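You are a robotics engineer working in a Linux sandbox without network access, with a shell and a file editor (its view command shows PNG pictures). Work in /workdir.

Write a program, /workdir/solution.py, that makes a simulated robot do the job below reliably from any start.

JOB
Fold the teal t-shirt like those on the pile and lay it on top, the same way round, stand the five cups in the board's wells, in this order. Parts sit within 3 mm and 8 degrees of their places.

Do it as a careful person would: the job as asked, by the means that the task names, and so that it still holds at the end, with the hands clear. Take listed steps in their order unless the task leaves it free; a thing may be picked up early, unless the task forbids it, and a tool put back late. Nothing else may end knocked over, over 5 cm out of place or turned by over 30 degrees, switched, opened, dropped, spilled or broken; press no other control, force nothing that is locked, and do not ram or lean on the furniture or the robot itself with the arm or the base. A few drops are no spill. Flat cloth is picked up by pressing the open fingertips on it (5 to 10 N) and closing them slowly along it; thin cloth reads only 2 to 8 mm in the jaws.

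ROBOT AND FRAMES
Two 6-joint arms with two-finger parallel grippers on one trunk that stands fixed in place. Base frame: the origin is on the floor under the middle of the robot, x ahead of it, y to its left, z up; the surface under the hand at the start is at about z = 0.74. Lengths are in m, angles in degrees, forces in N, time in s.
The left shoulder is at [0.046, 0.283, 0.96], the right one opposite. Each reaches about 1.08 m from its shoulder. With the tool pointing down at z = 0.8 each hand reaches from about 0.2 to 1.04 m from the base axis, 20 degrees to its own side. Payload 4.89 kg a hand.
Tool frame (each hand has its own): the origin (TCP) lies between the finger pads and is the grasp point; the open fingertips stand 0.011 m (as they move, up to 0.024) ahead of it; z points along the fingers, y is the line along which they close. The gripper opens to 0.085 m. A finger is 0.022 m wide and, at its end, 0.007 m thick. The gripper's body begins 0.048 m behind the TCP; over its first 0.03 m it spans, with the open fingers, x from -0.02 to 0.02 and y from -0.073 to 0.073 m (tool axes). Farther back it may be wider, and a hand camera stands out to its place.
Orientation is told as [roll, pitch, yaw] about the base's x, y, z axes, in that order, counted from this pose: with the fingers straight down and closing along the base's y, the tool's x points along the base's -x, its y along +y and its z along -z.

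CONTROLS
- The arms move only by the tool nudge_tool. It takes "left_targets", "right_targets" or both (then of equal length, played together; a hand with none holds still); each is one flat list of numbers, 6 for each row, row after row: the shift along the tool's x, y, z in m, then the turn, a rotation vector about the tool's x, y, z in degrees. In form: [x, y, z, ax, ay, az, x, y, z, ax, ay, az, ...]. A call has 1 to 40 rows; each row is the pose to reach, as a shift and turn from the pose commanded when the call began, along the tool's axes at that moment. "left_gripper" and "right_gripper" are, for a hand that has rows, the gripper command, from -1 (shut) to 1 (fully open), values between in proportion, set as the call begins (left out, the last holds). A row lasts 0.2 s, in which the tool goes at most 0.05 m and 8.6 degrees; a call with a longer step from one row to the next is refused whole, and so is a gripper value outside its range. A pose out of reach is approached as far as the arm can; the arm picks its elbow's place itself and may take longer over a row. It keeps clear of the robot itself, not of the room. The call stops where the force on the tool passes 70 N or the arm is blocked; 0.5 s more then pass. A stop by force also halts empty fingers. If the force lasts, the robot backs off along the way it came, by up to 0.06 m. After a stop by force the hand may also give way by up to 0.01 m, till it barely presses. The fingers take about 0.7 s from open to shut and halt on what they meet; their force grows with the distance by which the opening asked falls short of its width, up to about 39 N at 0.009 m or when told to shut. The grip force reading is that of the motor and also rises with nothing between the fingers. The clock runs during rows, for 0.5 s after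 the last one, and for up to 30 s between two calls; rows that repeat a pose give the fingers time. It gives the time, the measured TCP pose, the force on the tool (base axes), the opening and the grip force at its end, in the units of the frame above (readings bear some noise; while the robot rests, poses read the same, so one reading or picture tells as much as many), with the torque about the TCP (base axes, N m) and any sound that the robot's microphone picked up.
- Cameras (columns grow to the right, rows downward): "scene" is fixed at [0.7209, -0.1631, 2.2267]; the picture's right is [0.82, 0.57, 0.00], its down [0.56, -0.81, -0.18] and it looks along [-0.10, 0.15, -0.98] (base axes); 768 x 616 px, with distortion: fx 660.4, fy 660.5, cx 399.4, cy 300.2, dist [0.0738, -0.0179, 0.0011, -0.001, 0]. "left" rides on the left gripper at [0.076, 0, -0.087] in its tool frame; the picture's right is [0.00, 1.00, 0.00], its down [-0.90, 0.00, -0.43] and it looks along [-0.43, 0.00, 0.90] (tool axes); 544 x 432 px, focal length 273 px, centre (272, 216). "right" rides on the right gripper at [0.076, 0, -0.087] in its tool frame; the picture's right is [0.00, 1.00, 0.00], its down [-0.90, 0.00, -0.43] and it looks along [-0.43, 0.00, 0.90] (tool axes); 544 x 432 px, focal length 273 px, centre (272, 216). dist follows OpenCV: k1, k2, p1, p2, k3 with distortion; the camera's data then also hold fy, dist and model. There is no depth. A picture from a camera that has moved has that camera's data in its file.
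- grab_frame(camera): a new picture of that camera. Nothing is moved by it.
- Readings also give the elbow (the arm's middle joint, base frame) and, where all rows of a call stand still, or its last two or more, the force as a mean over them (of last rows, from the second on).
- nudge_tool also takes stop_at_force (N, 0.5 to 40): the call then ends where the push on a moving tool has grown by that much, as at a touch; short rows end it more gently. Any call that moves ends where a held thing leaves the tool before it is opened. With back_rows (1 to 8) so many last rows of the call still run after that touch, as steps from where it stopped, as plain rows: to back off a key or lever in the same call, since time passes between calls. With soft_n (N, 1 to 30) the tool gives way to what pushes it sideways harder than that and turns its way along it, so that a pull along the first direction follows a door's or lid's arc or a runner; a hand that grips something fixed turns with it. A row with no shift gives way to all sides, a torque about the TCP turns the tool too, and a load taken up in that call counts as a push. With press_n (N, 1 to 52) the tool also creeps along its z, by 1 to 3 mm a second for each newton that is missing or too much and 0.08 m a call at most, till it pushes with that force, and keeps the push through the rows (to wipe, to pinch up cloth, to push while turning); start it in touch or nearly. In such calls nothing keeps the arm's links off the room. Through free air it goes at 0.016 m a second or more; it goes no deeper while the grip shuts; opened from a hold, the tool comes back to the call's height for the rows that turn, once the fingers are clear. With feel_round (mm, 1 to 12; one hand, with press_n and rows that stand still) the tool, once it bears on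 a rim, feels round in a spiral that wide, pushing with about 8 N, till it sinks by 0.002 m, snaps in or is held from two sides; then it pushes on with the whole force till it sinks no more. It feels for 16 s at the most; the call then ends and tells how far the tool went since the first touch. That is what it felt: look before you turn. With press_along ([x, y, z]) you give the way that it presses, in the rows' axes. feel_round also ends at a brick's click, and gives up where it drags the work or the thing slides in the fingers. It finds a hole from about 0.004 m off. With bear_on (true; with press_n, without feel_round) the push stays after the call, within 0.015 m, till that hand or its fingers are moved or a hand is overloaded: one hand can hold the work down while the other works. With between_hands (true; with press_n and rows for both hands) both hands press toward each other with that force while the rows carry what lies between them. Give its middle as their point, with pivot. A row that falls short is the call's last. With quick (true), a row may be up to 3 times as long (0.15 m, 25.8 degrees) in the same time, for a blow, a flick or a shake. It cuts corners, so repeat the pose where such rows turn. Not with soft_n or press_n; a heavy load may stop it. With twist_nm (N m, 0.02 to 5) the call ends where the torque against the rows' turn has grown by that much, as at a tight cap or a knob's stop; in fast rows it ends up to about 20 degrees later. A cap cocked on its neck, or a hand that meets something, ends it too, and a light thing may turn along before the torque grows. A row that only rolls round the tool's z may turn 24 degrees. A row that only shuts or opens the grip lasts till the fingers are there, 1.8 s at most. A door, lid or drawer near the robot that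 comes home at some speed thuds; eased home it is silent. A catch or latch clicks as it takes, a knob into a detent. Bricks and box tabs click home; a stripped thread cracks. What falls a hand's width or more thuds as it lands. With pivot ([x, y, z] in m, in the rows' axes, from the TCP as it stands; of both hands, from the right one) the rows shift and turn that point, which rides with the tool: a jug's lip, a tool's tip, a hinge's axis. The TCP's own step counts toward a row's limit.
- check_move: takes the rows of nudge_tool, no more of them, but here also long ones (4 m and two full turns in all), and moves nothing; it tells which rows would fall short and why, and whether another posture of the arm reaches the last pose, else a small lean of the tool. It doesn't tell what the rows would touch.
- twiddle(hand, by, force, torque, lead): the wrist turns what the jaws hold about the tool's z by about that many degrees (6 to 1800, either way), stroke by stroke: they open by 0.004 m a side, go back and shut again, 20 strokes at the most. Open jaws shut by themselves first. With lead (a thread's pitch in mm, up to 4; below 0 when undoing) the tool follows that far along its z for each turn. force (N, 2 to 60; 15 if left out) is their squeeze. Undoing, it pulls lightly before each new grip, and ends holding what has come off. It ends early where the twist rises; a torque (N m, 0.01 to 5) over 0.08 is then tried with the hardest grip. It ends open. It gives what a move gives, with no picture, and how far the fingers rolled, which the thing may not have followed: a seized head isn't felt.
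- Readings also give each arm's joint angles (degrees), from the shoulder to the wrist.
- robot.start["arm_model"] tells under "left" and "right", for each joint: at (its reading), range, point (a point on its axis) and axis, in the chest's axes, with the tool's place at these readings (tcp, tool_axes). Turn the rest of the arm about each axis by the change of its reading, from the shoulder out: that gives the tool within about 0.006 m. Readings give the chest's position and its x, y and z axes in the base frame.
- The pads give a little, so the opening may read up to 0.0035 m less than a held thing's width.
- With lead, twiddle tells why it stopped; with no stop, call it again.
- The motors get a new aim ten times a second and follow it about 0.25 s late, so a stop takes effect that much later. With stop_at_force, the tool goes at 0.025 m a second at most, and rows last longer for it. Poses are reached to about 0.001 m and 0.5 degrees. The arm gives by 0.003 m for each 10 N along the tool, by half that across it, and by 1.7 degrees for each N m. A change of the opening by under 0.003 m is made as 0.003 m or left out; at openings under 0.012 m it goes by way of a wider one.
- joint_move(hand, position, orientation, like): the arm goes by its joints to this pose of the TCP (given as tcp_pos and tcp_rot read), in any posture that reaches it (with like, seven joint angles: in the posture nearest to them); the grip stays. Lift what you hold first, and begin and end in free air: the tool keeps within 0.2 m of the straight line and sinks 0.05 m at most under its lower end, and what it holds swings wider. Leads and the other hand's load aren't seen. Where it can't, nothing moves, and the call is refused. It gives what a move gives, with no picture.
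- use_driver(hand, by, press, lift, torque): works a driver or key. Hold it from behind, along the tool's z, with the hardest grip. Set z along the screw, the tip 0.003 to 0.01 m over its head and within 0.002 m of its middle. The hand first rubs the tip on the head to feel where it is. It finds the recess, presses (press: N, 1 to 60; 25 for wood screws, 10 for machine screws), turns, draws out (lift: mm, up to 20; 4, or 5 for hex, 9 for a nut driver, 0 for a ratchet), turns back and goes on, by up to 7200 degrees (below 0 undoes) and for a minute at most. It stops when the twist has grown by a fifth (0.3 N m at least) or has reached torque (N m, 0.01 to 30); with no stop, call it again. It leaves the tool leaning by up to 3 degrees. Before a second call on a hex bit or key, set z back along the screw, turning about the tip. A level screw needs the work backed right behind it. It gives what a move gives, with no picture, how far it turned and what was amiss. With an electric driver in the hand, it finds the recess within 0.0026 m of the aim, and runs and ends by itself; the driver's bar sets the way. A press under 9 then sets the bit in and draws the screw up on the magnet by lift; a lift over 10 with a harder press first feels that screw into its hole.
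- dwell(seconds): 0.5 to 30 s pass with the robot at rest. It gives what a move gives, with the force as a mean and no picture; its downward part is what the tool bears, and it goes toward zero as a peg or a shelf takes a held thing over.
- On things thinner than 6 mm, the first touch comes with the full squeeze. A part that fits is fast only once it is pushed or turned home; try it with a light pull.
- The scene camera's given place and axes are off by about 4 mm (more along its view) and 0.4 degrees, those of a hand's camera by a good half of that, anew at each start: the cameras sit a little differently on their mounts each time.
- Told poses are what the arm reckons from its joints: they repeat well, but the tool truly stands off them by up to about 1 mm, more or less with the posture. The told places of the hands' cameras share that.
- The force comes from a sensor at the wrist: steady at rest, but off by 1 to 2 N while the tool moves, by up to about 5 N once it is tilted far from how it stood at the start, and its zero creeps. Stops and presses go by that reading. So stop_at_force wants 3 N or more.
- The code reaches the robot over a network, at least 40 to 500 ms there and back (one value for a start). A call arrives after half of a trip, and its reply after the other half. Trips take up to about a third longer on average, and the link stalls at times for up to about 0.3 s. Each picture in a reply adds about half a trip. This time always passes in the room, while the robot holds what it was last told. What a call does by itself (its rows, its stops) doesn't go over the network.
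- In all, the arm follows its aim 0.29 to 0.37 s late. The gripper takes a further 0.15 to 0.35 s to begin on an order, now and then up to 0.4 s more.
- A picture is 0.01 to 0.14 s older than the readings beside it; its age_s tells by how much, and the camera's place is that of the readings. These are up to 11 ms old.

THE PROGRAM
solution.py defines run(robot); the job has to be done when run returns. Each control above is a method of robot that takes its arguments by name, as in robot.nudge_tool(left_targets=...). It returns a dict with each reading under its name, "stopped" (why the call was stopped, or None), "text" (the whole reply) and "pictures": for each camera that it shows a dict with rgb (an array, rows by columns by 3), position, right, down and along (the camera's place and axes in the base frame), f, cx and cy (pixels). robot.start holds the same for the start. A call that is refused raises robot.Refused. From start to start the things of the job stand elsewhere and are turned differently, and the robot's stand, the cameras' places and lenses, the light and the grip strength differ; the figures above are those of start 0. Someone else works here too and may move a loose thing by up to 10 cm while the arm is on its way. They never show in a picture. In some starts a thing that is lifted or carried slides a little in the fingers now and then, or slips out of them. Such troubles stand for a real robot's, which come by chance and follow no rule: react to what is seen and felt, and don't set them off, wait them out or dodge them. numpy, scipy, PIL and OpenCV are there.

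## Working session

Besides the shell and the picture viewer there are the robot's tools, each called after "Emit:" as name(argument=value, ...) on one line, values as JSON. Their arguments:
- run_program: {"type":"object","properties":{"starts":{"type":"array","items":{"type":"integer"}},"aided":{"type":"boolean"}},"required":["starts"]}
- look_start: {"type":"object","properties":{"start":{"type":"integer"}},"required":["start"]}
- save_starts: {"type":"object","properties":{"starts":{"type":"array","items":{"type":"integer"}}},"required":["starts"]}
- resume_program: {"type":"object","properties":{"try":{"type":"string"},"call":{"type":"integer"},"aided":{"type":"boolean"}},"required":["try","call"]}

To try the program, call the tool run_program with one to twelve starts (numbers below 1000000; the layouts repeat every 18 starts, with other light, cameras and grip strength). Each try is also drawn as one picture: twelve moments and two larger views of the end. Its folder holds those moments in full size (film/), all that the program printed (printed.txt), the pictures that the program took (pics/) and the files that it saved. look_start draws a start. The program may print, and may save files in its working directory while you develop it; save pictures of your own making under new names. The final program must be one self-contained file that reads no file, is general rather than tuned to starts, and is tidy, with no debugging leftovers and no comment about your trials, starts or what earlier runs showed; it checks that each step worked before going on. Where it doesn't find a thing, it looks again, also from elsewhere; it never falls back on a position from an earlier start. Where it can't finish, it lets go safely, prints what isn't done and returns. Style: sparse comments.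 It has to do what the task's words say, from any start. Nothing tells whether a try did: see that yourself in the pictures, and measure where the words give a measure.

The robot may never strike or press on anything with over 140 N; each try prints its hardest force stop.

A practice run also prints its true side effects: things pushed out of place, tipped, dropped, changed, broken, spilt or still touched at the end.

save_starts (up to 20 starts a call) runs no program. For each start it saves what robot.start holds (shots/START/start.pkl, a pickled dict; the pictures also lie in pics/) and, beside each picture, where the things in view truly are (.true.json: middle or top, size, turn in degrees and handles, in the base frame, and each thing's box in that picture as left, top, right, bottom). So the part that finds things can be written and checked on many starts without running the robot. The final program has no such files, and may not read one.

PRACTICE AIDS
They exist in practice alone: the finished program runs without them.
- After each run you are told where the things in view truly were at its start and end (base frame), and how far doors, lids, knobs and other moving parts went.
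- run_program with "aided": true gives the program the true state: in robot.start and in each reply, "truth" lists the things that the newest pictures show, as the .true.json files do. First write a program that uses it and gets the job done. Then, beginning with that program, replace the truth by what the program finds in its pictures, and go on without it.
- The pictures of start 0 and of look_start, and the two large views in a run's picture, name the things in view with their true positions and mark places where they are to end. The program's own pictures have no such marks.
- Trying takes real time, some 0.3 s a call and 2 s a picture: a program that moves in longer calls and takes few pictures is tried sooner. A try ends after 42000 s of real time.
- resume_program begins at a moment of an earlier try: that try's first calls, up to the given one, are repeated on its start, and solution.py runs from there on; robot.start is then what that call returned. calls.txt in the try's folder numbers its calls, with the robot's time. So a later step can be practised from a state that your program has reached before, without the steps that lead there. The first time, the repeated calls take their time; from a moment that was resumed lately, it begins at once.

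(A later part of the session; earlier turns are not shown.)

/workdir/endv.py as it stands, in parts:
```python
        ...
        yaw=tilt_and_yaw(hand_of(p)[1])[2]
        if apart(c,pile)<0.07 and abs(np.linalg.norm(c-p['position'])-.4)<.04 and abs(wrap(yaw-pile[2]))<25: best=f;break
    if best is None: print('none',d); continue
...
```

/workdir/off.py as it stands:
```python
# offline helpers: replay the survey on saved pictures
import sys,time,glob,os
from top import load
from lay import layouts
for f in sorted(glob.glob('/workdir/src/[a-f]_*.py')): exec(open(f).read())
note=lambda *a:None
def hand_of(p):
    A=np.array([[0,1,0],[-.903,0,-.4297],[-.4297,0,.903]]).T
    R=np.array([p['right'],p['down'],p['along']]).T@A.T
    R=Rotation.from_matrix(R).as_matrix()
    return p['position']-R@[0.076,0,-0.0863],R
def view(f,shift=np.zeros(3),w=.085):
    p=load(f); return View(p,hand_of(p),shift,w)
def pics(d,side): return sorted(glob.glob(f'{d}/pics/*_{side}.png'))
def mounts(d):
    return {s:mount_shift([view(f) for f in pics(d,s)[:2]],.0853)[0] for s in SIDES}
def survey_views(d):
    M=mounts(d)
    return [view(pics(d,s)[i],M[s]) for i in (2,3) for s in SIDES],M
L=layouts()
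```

```bash
cd /workdir; mkdir -p keep/p && cp -r runs/042_start356 runs/042_start367 keep/p/; sed -i 's/apart(c,pile)<0.07/apart(c,pile)<0.1/' endv.py; python3 endv.py runs/042_*
```

```text
(no output)
```

View /workdir/v/end.jpg

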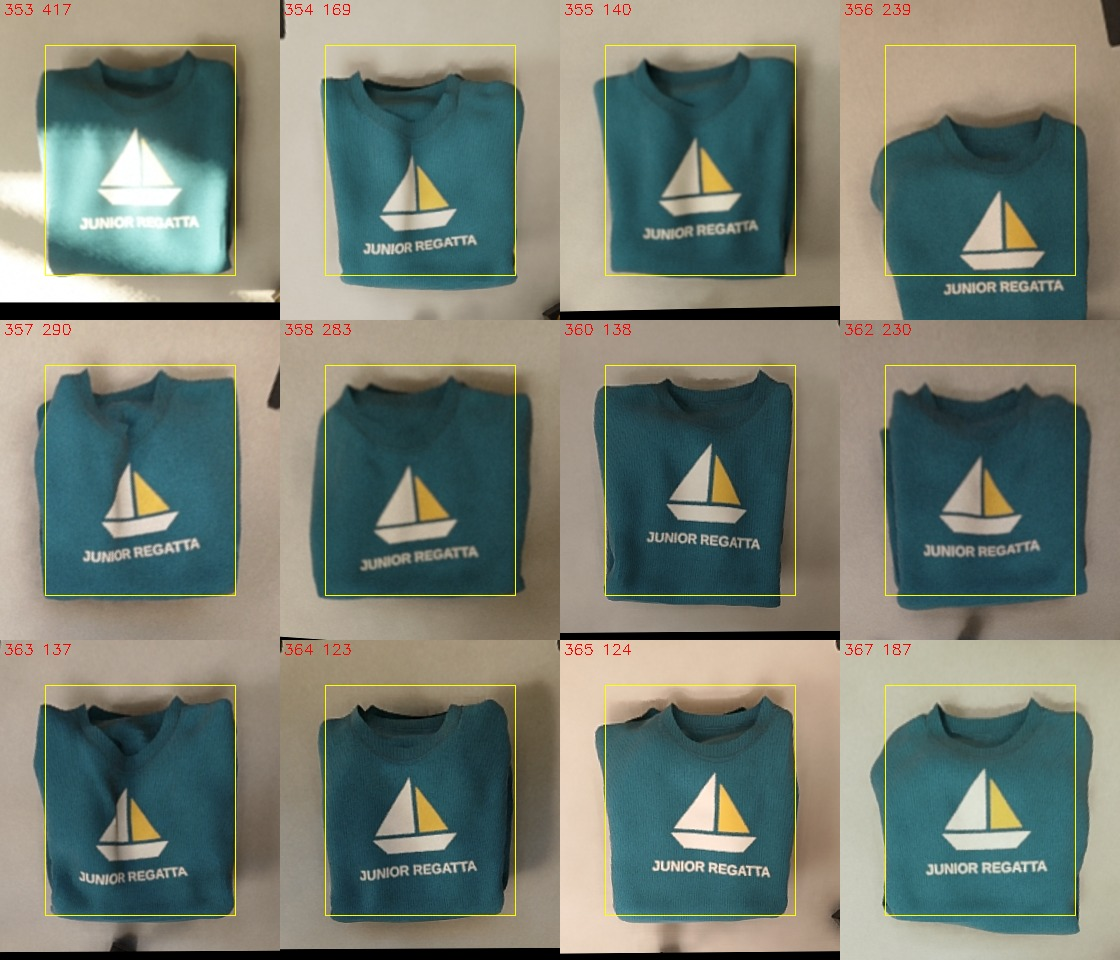

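View /workdir/runs/042_start367/film.png

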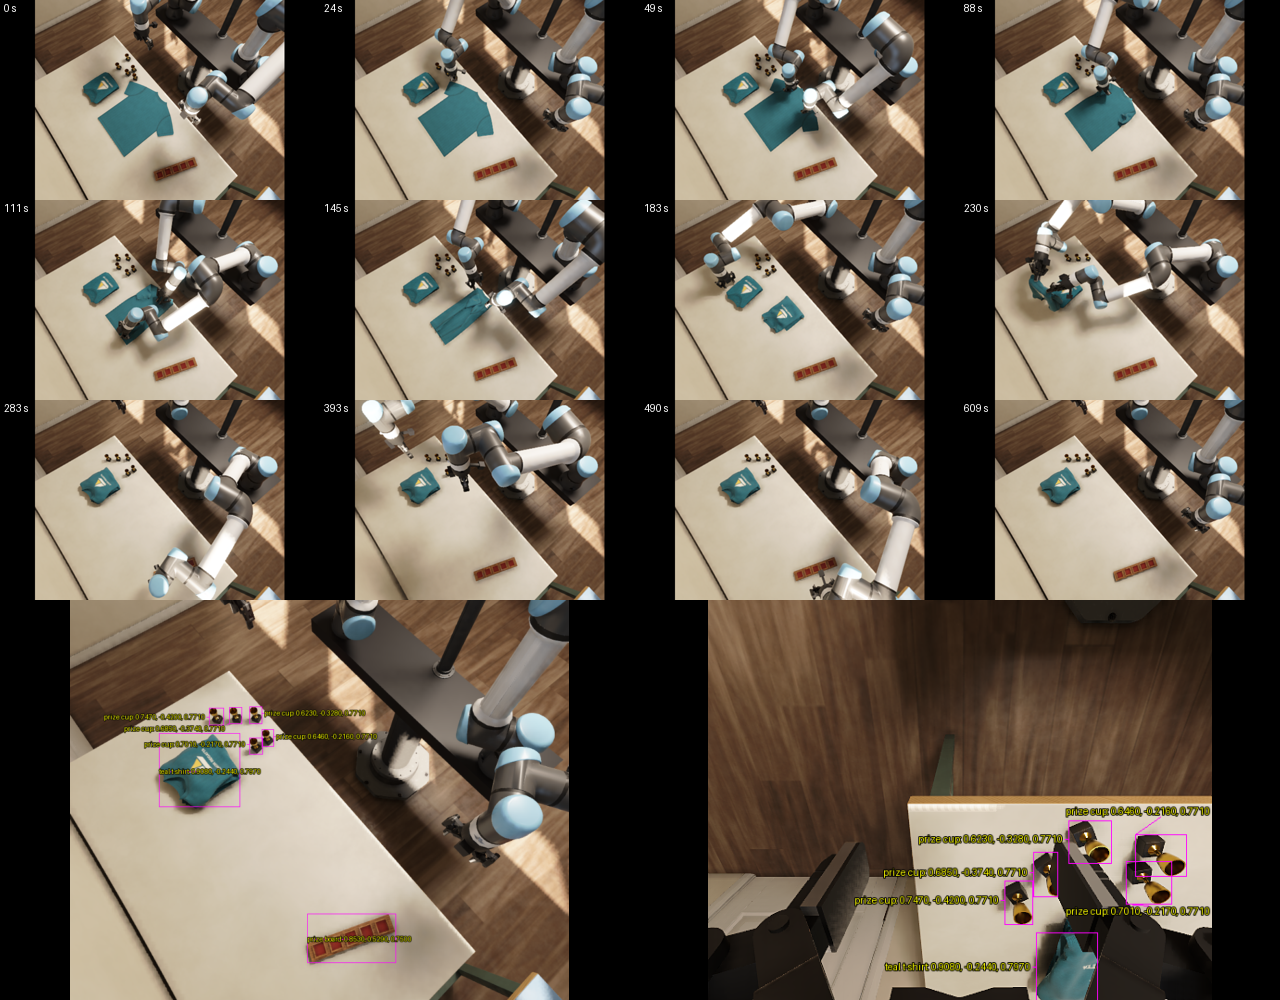

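```bash
cd /workdir && ls && ls src dev keep keep/p && wc -l src/*.py solution.py
```

```text
__pycache__
arms.py
dev
ed.py
endv.py
keep
lay.py
mk.sh
mkfinal.sh
mks.sh
mont.py
off.py
pics
rep.py
rep2.py
rep3.py
rep4.py
runs
shots
solution.py
src
start0
t1.py
t10.py
t11.py
t12.py
t13.py
t14.py
t15.py
t16.py
t17.py
t18.py
t19.py
t2.py
t20.py
t21.py
t22.py
t23.py
t24.py
t25.py
t26.py
t27.py
t28.py
t29.py
t3.py
t30.py
t31.py
t4.py
t5.py
t6.py
t7.py
t8.py
t9.py
top.py
tv.py
v
dev:
base.py
cam.py
e1.py
e10.py
e2.py
e3.py
e4.py
e5.py
e6.py
e7.py
e8.py
e9.py
e_cups_v1.py
f_cloth_v1.py
g1.py
kin.py
note.py
s1.py
t_cloth.py
t_cups.py
t_full.py
t_mix.py
t_near.py
t_reach.py
t_res.py
var.py
x.py
x2.py

keep:
final_a.py
final_b.py
final_c.py
p
v31

keep/p:
042_start356
042_start367

src:
a_geom.py
b_view.py
c_rig.py
d_scene.py
e_cups.py
f_cloth.py
g_main.py
    84 src/a_geom.py
   282 src/b_view.py
   164 src/c_rig.py
   135 src/d_scene.py
   270 src/e_cups.py
   352 src/f_cloth.py
    17 src/g_main.py
  1282 solution.py
  2586 total
```

```bash
cd /workdir && cat solution.py | sed -n 1,520p
```

```text
"""Folds the t-shirt, lays it on the pile, then stands the five cups in the board's wells."""
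import contextlib
import itertools

import cv2
import numpy as np
from scipy.ndimage import map_coordinates
from scipy.optimize import minimize
from scipy.spatial.transform import Rotation

TABLE = 0.74
UP = np.array([0.0, 0.0, 1.0])
DOWN = np.diag([-1.0, 1.0, -1.0])
SIDES = {"left": 1, "right": -1}


def mirrored(half):
    return np.array(half + [(u, -v) for u, v in half[::-1] if v], float)


# Flat things are (x, y, heading); their own coordinates are u along the heading and v to its left.
SHIRT = mirrored([(0, 0), (-0.004, 0.03), (-0.018, 0.053), (0.023, 0.142), (0.092, 0.26), (0.184, 0.203),
                  (0.166, 0.1665), (0.434, 0.1665)])
FOLDED = mirrored([(0.093, 0), (0.096, 0.028), (0.106, 0.048), (0.085, 0.09), (-0.106, 0.083), (-0.113, 0.05)])
PILE_HALF, PILE_TOP = (0.115, 0.095), 0.782
CUP_HALF, PLINTH, CUP_TALL = 0.015, 0.017, 0.062
PLINTH_POINTS = np.array(list(itertools.product((-0.0147, 0.0147), (-0.0147, 0.0147), (0, PLINTH))))
BOWL_POINTS = np.array([(r * np.cos(a), r * np.sin(a), z) for a in np.radians(range(0, 360, 24))
                        for z, r in ((0.033, 0.005), (0.04, 0.0105), (0.049, 0.0135), (0.063, 0.015))])
BOARD_HALF, WELL_PITCH = (0.138, 0.027), 0.052
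WELL_HALF, FELT_HALF, WELL_FLOOR, WELL_RIM = 0.0162, 0.0151, 0.754, 0.76


class Trouble(Exception):
    pass


def spin(x=0.0, y=0.0, z=0.0):
    return Rotation.from_rotvec([x, y, z], degrees=True).as_matrix()


def turn_of(R):
    return Rotation.from_matrix(R).as_rotvec(degrees=True)


def unit(v):
    return np.asarray(v, float) / np.linalg.norm(v)


def heading(deg):
    return np.array([np.cos(np.radians(deg)), np.sin(np.radians(deg)), 0.0])


def bearing(v):
    return np.degrees(np.arctan2(v[1], v[0]))


def wrap(deg, period=360):
    return (deg + period / 2) % period - period / 2


def apart(a, b):
    return float(np.hypot(a[0] - b[0], a[1] - b[1]))


def place(thing, uv, z=TABLE):
    """From a thing's own coordinates to the base frame."""
    uv = np.asarray(uv, float)
    return (np.array([thing[0], thing[1], z]) + uv[..., :1] * heading(thing[2])
            + uv[..., 1:2] * heading(thing[2] + 90))


def local(thing, pts):
    d = np.asarray(pts, float)[..., :2] - np.asarray(thing[:2])
    return np.stack([d @ heading(thing[2])[:2], d @ heading(thing[2] + 90)[:2]], -1)


def box(a, b):
    return np.array([(a, b), (-a, b), (-a, -b), (a, -b)])


def outside(thing, half, pts):
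    """How far points lie outside a thing's rectangle."""
    return np.linalg.norm(np.maximum(np.abs(local(thing, pts)) - half, 0), axis=-1)


# Seeing

class View:
    """A hand camera's picture as colour layers that can be sampled at places in the room."""

    def __init__(self, picture, hand, shift, opening):
        self.hand = hand
        self.camera = dict(picture, position=np.asarray(picture["position"]) + hand[1] @ shift)
        r, g, b = np.log(cv2.GaussianBlur(picture["rgb"].astype(np.float32), (0, 0), 0.7) + 8).transpose(2, 0, 1)
        rows, cols = np.indices(r.shape)
        x, y = np.abs(cols - picture["cx"]) / picture["f"], (rows - picture["cy"]) / picture["f"]
        free = (y < 0.015 + 1.1 * opening) | (y < 0.6) & (x < 3.7 * opening - 0.015) | (y < 0.42) & (x > 0.45 + 0.8 * y)
        teal = np.clip(((g + b) / 2 - r) / 0.4, 0, 1)
        lit = free & (np.maximum(r, g) <= max(np.log(235), np.percentile(r[free], 30)))
        plain = lit & (teal <= np.percentile(teal[lit], 10) + 0.15)
        table = plain & (b >= np.percentile(b[plain], 60))
        red, yellow = (tint - np.median(tint[table]) for tint in (r - g, g - b))
        layers = {"teal": teal, "gold": np.clip((red + yellow) / 0.6, 0, 1), "yellow": np.clip(2 * yellow - 0.4, 0, 1),
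                  "red": red, "felt": red - np.maximum(yellow, 0), "wood": np.clip(red / 0.3, 0, 1), "dark": -g}
        self.layers = {name: np.where(free, layer, np.nan) for name, layer in layers.items()} | {"pad": -g}

    def pixels(self, pts, shift=0.0):
        cam = self.camera
        d = np.asarray(pts, float) - cam["position"] - shift
        depth = np.maximum(d @ cam["along"], 1e-3)[..., None]
        return cam["f"] * np.stack([d @ cam["right"], d @ cam["down"]], -1) / depth + (cam["cx"] - 0.5, cam["cy"] - 0.5)

    def sample(self, layer, px):
        return map_coordinates(self.layers[layer], [px[..., 1], px[..., 0]], order=1, cval=np.nan)

    def at(self, layer, pts):
        return self.sample(layer, self.pixels(pts))

    def hide(self, layer, pts):
        cv2.fillConvexPoly(self.layers[layer], np.round(hull(self.pixels(pts))).astype(np.int32), np.nan)

    def steps(self, layer, edge, gap):
        """The layer's drop from inside to outside along an edge, and each sample's weight."""
        px, normal, weight = edge
        drop = self.sample(layer, px - gap * normal) - self.sample(layer, px + gap * normal)
        return np.nan_to_num(drop), weight * np.isfinite(drop)

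    def contrast(self, layer, edge, gap, cap=np.inf):
        drop, weight = self.steps(layer, edge, gap)
        return np.clip(drop, -cap, cap) @ weight / max(weight.sum(), 0.5 * edge[2].sum())


def hull(px):
    return cv2.convexHull(px.reshape(-1, 2).astype(np.float32))[:, 0].astype(float)


def border(polygon, count=8, sides=slice(None)):
    """Sample points, outward normals and weights along the sides of a polygon."""
    step = np.roll(polygon, -1, 0) - polygon
    sense = np.sign(np.sum(polygon[:, 0] * step[:, 1] - polygon[:, 1] * step[:, 0]))
    polygon, step = polygon[sides], step[sides]
    length = np.linalg.norm(step, axis=1) + 1e-9
    px = polygon[:, None] + step[:, None] * ((np.arange(count) + 0.5) / count)[:, None]
    normal = sense * step[:, ::-1] * [1, -1] / length[:, None]
    return px.reshape(-1, 2), normal.repeat(count, 0), length.repeat(count)


def joined(edges):
    return tuple(np.concatenate(part) for part in zip(*edges))


def fit(score, guess, scale, gaps):
    """Maximise score(parameters, gap) from coarse gaps to fine."""
    x, scale = np.array(guess, float), np.array(scale, float)
    for gap in gaps:
        simplex = np.vstack([np.zeros(len(x)), np.eye(len(x))]) * gap
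        best = minimize(lambda d: -score(x + d * scale, gap), simplex[0], method="Nelder-Mead",
                        options=dict(initial_simplex=simplex, xatol=0.03 * gap, fatol=1e-3, maxfev=150))
        x = x + best.x * scale
    return x, -best.fun


def mount_shift(views, width):
    """The camera's offset on its mount, from where the finger pads show."""
    pad = np.array([(0.011, 0.001, -0.035), (0.011, 0.001, 0), (0.011, 0, 0), (-0.011, 0, 0),
                    (-0.011, 0, -0.023)]) + [0, width / 2, 0.0098]

    def score(shift, gap):
        total = 0
        for view in views:
            tcp, R = view.hand
            edges = [border(view.pixels(tcp + pad * [1, m, 1] @ R.T, R @ shift), 10, [0, 2, 3]) for m in (1, -1)]
            total += view.contrast("pad", joined(edges), gap, 0.6)
        return total / len(views)

    grid = itertools.product(*[np.arange(-0.008, 0.009, 0.004)] * 3)
    return fit(score, max(map(np.array, grid), key=lambda s: score(s, 6)), [0.0005] * 3, (5, 2.5, 1))


CELL = 0.005
GRID = np.stack(np.meshgrid(np.arange(0.25, 1.35, CELL), np.arange(-0.9, 0.9, CELL), 0.0, indexing="ij"), -1)[:, :, 0]


def evidence(views, layer, z, grid=GRID):
    """A layer seen from above: 1 for it, -1 against it, 0 where nothing is seen."""
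    maps = np.array([view.at(layer, grid + z * UP) for view in views])
    seen = np.isfinite(maps).sum(0)
    return np.where(seen > 0, 2 * np.nansum(maps, 0) / np.maximum(seen, 1) - 1, 0).astype(np.float32)


def painted(polygon, origin, shape):
    corners = np.round((polygon[:, 1::-1] - origin[1::-1]) / CELL).astype(np.int32)
    return cv2.fillPoly(np.zeros(shape, np.uint8), [corners], 1)


def search(signs, outline, angles=range(-180, 180, 6), trusted=box(1, 1)):
    """Where the trusted part of an outline best matches a map of evidence."""
    half = int(np.linalg.norm(outline, axis=1).max() / CELL) + 5
    found = []
    for angle in angles:
        inner, used = (painted(place((0, 0, angle), shape), np.full(2, -half * CELL), (2 * half + 1,) * 2)
                       for shape in (outline, trusted))
        kernel = (2.0 * inner - cv2.dilate(inner, np.ones((7, 7), np.uint8))) * used
        match = cv2.filter2D(signs, -1, kernel / np.abs(kernel).sum(), borderType=cv2.BORDER_CONSTANT)
        i = np.unravel_index(match.argmax(), match.shape)
        found.append((match[i], (*GRID[i][:2], angle)))
    return max(found)[1]


def fit_outline(views, layer, outline, guess, z, sides=slice(None)):
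    """Fit a flat thing's outline; a side that faces the camera shows down to the table."""
    middles, normals, _ = border(place(guess, outline)[:, :2], 1)
    drops = [(np.sum((v.camera["position"][:2] - middles) * normals, 1) > 0) * (z - TABLE) for v in views]

    def score(pose, gap):
        total = seen = whole = 0
        for view, drop in zip(views, drops):
            top, foot = (border(view.pixels(place(pose, outline, h)), 10, sides) for h in (z, (z + 3 * TABLE) / 4))
            px = np.where(drop[sides].repeat(10)[:, None] > 0, foot[0], top[0])
            step, weight = view.steps(layer, (px, *top[1:]), gap)
            total, seen, whole = total + step @ weight, seen + weight.sum(), whole + top[2].sum()
        return total / max(seen, 0.7 * whole / len(views))
    return fit(score, guess, (0.002, 0.002, 0.4), (10, 5, 2.5, 1.5))


def fit_pile(views, guess, top, ways=(0, 180)):
    return max((fit_outline(views, "teal", FOLDED, np.add(guess, (0, 0, way)), top - 0.004) for way in ways),
               key=lambda found: found[1])


def patch(spot, half, cell=0.002):
    span = np.arange(-half, half, cell)
    return np.stack(np.meshgrid(spot[0] + span, spot[1] + span, 0.0, indexing="ij"), -1)[:, :, 0]


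def cloth_points(view, spot, z):
    """Points that cover the piece of cloth nearest to the spot, and its outline."""
    grid = patch(spot, 0.4)
    mask = (evidence([view], "teal", z, grid) > 0.05).astype(np.uint8)
    mask = cv2.morphologyEx(mask, cv2.MORPH_OPEN, np.ones((3, 3), np.uint8))
    pieces = [c for c in cv2.findContours(mask, cv2.RETR_EXTERNAL, cv2.CHAIN_APPROX_NONE)[0] if cv2.contourArea(c) > 3000]
    if not pieces:
        raise Trouble("the shirt is not in sight")
    piece = max(pieces, key=lambda c: cv2.pointPolygonTest(c, (len(grid) / 2, len(grid) / 2), True))
    return grid[cv2.drawContours(np.zeros_like(mask), [piece], 0, 1, -1) > 0], grid[piece[::8, 0, 1], piece[::8, 0, 0]]


def squared(points, guess):
    """A frame on the middle of a folded garment's near edge, and the garment's length and width."""
    turn = cv2.minAreaRect(local(guess, points).astype(np.float32))[2]
    guess = np.add(guess, (0, 0, wrap(turn, 90)))
    uv = local(guess, points)
    us = uv[:, 0].min() + np.ptp(uv[:, 0]) * np.array([0.1, 0.14, 0.18, 0.22, 0.26, 0.84, 0.87, 0.9])
    spans = np.array([np.percentile(uv[np.abs(uv[:, 0] - u) < 0.004, 1], [0, 100]) for u in us])
    slope, offset = np.polyfit(us, spans.mean(1), 1)
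    frame = (*place(guess, (0, offset))[:2], guess[2] + bearing((1, slope)))
    uv = local(frame, points)
    near, far = np.percentile(uv[np.abs(np.abs(uv[:, 1]) - 0.055) < 0.015, 0], [0.5, 99.5])
    return np.array([*place(frame, (near, 0))[:2], frame[2]]), far - near, np.ptp(uv[:, 1])


def change(before, after, layer, spot):
    """The share of the table around a spot that has gained or lost a colour between two views."""
    old, new = (evidence([view], layer, spot[2], patch(spot, 0.06)) for view in (before, after))
    return np.sum(old * new < -0.3) / max(np.sum(old * new != 0), 1000)


def cup_edges(view, cup, lying=False, z=TABLE):
    """The borders of a cup's bowl and of what shows of its plinth. A lying cup's bowl points along its heading."""
    R = spin(z=cup[2]) @ spin(y=90 * lying)
    foot = np.array([*cup[:2], z + CUP_HALF * lying]) - PLINTH / 2 * lying * R[:, 2]
    bowl, plinth = (hull(view.pixels(foot + part @ R.T)) for part in (BOWL_POINTS, PLINTH_POINTS))
    px, normal, weight = border(plinth, 8)
    middles, out, _ = border(bowl, 1)
    clear = (px @ out.T - np.sum(middles * out, 1)).max(1)
    return border(bowl, 2), (px, normal, weight * np.clip(clear / 2, 0, 1) + 1e-6)


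def fit_cup(view, bowl, lying=False):
    """Fit a cup whose bowl shows where that of a cup standing at this place would."""
    def parts(cup, gap):
        edges = cup_edges(view, cup, lying)
        return view.contrast("gold", edges[0], gap), view.contrast("dark", edges[1], gap, 0.6) / 0.6

    ray = (*bowl[:2], TABLE + 0.054) - view.camera["position"]
    pixel = np.linalg.norm(ray) / view.camera["f"]
    scale = (pixel, pixel, (1500 if lying else 3500) * pixel)
    if lying:
        low = bowl[:2] - ray[:2] / ray[2] * (0.054 - CUP_HALF)
        seeds = [(*(low - 0.043 * heading(a)[:2]), a) for a in range(0, 360, 10)]
    else:
        rough = fit(lambda cup, gap: parts(cup, gap)[0], (*bowl[:2], 0), scale, (4, 2))[0]
        seeds = [(*rough[:2], a) for a in range(0, 90, 10)]
    seed = max(seeds, key=lambda cup: sum(parts(cup, 2 + lying)))
    cup = fit(lambda c, gap: sum(parts(c, gap)), seed, scale, (4, 2, 1.2)[not lying:])[0]
    return np.append(cup, lying), np.sqrt(np.prod(np.maximum(parts(cup, max(2, 0.0025 / pixel)), 0)))


def distinct(fits):
    kept = []
    for found in sorted(fits, key=lambda f: -f[1]):
        if all(apart(found[0], other[0]) > 0.028 for other in kept):
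            kept.append(found)
    return kept


def find_bowls(view):
    def ring(size):
        samples = np.array([view.at("gold", GRID + size * heading(a) + (TABLE + 0.054) * UP) for a in range(0, 360, 30)])
        return np.nan_to_num(samples, nan=0.4).mean(0, dtype=np.float32)
    match = ring(0.009) - ring(0.024)
    peaks = np.argwhere((match > 0.4) & (match == cv2.dilate(match, np.ones((5, 5), np.uint8))))
    return [GRID[tuple(i)] for i in sorted(peaks, key=lambda i: -match[tuple(i)])[:14]]


def find_cups(view, wanted=lambda spot: True, least=0.5):
    """(cup, score) for each cup in sight."""
    found = []
    for bowl in filter(wanted, find_bowls(view)):
        fits = [fit_cup(view, bowl)]
        if fits[0][1] < 0.75:
            fits.append(fit_cup(view, bowl, True))
        found.append(max(fits, key=lambda f: f[1]))
    return distinct([f for f in found if f[1] > least])


def well_at(board, i):
    return np.array([*place(board, ((i - 2) * WELL_PITCH, 0))[:2], board[2]])


def well_edge(view, well):
    """The part of a well's red floor that shows past its rim."""
    floor, rim = (hull(view.pixels(place(well, box(half, half), z))).astype(np.float32)
                  for half, z in ((FELT_HALF, WELL_FLOOR), (WELL_HALF, WELL_RIM)))
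    area, shown = cv2.intersectConvexConvex(floor, rim)
    return border(shown[:, 0].astype(float) if area > 1 else floor.astype(float), 6)


def fit_wells(view, guess, wells):
    def score(board, gap):
        return view.contrast("red", joined([well_edge(view, well_at(board, i)) for i in wells]), gap, 0.5)
    pixel = np.linalg.norm(view.camera["position"] - (*guess[:2], TABLE)) / view.camera["f"]
    return fit(score, guess, (pixel, pixel, 500 * pixel), (5, 2.5, 1.2))


def felt_shows(view, well):
    """The share of a well's floor that shows red."""
    spots = np.array(list(itertools.product((-0.007, 0, 0.007), repeat=2)))
    return np.mean(np.nan_to_num(view.at("felt", place(well, spots, WELL_FLOOR))) > 0.17)


def bowl_shows(view, well):
    """How well a bowl shows just where that of a cup standing in the well would."""
    return view.contrast("yellow", cup_edges(view, well, z=WELL_FLOOR)[0], 3)


def find_board(views, known=()):
    outline = box(*BOARD_HALF)
    board, score = fit_outline(views, "wood", outline, search(evidence(views, "wood", 0.75), outline), 0.753)
    board[2] = wrap(board[2], 180)
    slid = [np.array([*place(board, (u, 0))[:2], board[2]]) for u in np.arange(-0.02, 0.021, 0.002)] + list(known)
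    wells = [[well_at(b, i) for i in range(5)] for b in slid]
    marks = [sum(max(v.contrast("red", well_edge(v, w), 3, 0.5), bowl_shows(v, w)) for w in row for v in views)
             for row in wells]
    return slid[np.argmax(marks)], score


# Moving. A pose is (TCP position, tool axes).

SHOULDER = {"left": np.array([0.06, 0.42, 0.96]), "right": np.array([0.06, -0.42, 0.96])}
PARKED = {side: (np.array([0.48, 0.52 * m, 1.0]), DOWN) for side, m in SIDES.items()}
LENS = np.array([0.076, 0.0, -0.087])
TIP, OPEN, CRUISE, FULL_STRETCH = 0.024, 0.085, 0.89, 0.8


def tool(yaw=0.0, lean=0.0):
    """Fingers down, leant so that they point along the yaw."""
    return spin(z=yaw) @ spin(y=-lean) @ DOWN


def at_tip(tip, R):
    """The pose that has the lowest corner of the shut fingertips at the height of tip."""
    return tip - TIP * R[:, 2] + 0.011 * abs(R[2, 0]) * UP, R


def moved(pose, by):
    return pose[0] + by, pose[1]


def tilt_and_yaw(R):
    axis = np.cross(-UP, R[:, 2])
    sine = np.linalg.norm(axis)
    tilt = axis / max(sine, 1e-9) * np.degrees(np.arctan2(sine, -R[2, 2]))
    return np.array([tilt[0], tilt[1], bearing((spin(*tilt).T @ R @ DOWN)[:, 0])])


def blend(a, b, t):
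    x, y, yaw = (1 - t) * tilt_and_yaw(a[1]) + t * tilt_and_yaw(b[1])
    return a[0] + t * (b[0] - a[0]), spin(x, y) @ tool(yaw)


def stretch(side, pose):
    """The distance from shoulder to wrist that the pose needs."""
    p, R = pose
    wrist = p - 0.242 * R[:, 2] - SHOULDER[side]
    out = heading(bearing(wrist) + SIDES[side] * np.degrees(np.arcsin(min(1, 0.134 / np.hypot(*wrist[:2])))))
    wrist = wrist - 0.1 * unit(np.cross(R[:, 2], np.cross(UP, out)))
    return np.hypot(wrist @ out, wrist[2])


def reaches(side, poses):
    return all(stretch(side, pose) <= FULL_STRETCH for pose in poses)


def raised(side, pose, z=CRUISE):
    pose = moved(pose, max(0, z - pose[0][2]) * UP)
    while stretch(side, pose) > FULL_STRETCH + 0.005:
        pose = moved(pose, 0.005 * heading(bearing(SHOULDER[side] - pose[0])))
    return pose


def lookout(side, spot, distance, yaw=0.0):
    """The steepest reachable pose that shows the spot clear of the fingers."""
    for tilt in range(0, 60, 3):
        R = tool(yaw, tilt - 11)
        pose = np.array([*spot[:2], TABLE]) - distance * tool(yaw, tilt)[:, 2] - R @ LENS, R
        if stretch(side, pose) < FULL_STRETCH - 0.02:
            break
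    return raised(side, pose)


def room(poses, width, cups):
    """The least gap between standing cups and the hand, taken as a set of balls."""
    finger = [(width / 2 + 0.002, 0.014, 0.01), (width / 2 + 0.004, -0.005, 0.012),
              (width / 2 + 0.014, -0.03, 0.016), (0.048 + 0.1 * width, -0.062, 0.018)]
    balls = np.array([(0, m * y, z, r) for y, z, r in finger for m in (1, -1)]
                     + [(0, 0, -0.08, 0.036), (0, 0, -0.13, 0.045), (0.076, 0, -0.097, 0.032),
                        (0, 0, -0.19, 0.05), (0, 0, -0.245, 0.062)])
    centres = np.array([p + balls[:, :3] @ R.T for p, R in poses])
    beside = np.maximum(np.linalg.norm(centres[..., None, :2] - cups, axis=-1).min(-1) - 0.017, 0)
    above = np.maximum(centres[..., 2] - TABLE - CUP_TALL, 0)
    return (np.hypot(beside, above) - balls[:, 3]).min()


class Rig:
    def __init__(self, robot):
        self.robot, self.last = robot, robot.start
        self.aim = {side: self.pose(side) for side in SIDES}
        self.mount = {side: np.zeros(3) for side in SIDES}

    def pose(self, side):
        R = Rotation.from_euler("xyz", self.last[side + "_tcp_rot"], degrees=True).as_matrix()
        return np.array(self.last[side + "_tcp_pos"], float), R @ DOWN

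    def width(self, side):
        return self.last[side + "_gripper_width"]

    def force(self, side):
        return np.array(self.last[side + "_ft_force"], float)

    def look(self, side, holding=False):
        return self.view(side, self.robot.grab_frame(camera=side), holding)

    def view(self, side, reply, holding=False):
        return View(reply["pictures"][side], self.pose(side), self.mount[side], 0 if holding else self.width(side))

    def send(self, rows, grip, settled, options):
        args = dict(options)
        for side, poses in rows.items():
            p0, R0 = self.aim[side]
            args[side + "_targets"] = [float(x) for p, R in poses for x in (*(R0.T @ (p - p0)), *turn_of(R0.T @ R))]
            if grip is not None:
                args[side + "_gripper"] = float(np.clip(2 * grip / OPEN - 1, -1, 1))
        self.last = self.robot.nudge_tool(**args)
        for side, poses in rows.items():
            astray = np.linalg.norm(self.pose(side)[0] - poses[-1][0]) > 0.008
            unsure = settled or astray or self.last["stopped"] or "press_n" in options
            self.aim[side] = self.pose(side) if unsure else poses[-1]
        return self.last["stopped"]

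    def follow(self, paths, grip=None, step=0.045, turn=8.0, hold=0, **options):
        """Run the hands through equally long lists of poses; tells why they stopped early, if they did."""
        rows, now = {side: [] for side in paths}, {side: self.aim[side] for side in paths}
        for goals in zip(*paths.values()):
            count = 1
            for side, goal in zip(paths, goals):
                x, y, yaw = tilt_and_yaw(goal[1]) - tilt_and_yaw(now[side][1])
                count = max(count, np.linalg.norm(goal[0] - now[side][0]) / step, (np.hypot(x, y) + abs(yaw)) / turn)
            for side, goal in zip(paths, goals):
                rows[side] += [blend(now[side], goal, t) for t in np.linspace(0, 1, int(np.ceil(count)) + 1)[1:]]
                now[side] = goal
        rows = {side: poses + poses[-1:] * hold for side, poses in rows.items()}
        total = max(map(len, rows.values()))
        for i in range(0, total, 40):
            part = {side: poses[i:i + 40] for side, poses in rows.items()}
            stopped = self.send(part, grip if i == 0 else None, hold and i + 40 >= total, options)
            if stopped:
                return stopped
        return None

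    def go(self, goals, **options):
        return self.follow({side: [pose] for side, pose in goals.items()}, **options)

    def shift(self, sides, by, **options):
        return self.go({side: moved(self.aim[side], by) for side in sides}, **options)

    def grip(self, sides, width):
        self.shift(sides, np.zeros(3), grip=width, hold=1)

    def travel(self, goals, grip=None, gently=False):
        """Go up, across and down, clear of all that stands on the table."""
        if any(self.aim[side][0][2] < CRUISE - 0.01 for side in goals):
            self.go({side: raised(side, self.aim[side]) for side in goals})
        over = {side: raised(side, pose) for side, pose in goals.items()}
        pace = {} if gently else dict(step=0.11, turn=22.0, quick=True)
        stopped = self.go(over, grip=grip, hold=1, **pace)
        if not stopped and any(np.linalg.norm(over[side][0] - goals[side][0]) > 0.001 for side in goals):
            stopped = self.go(goals, hold=1)
        return stopped
```

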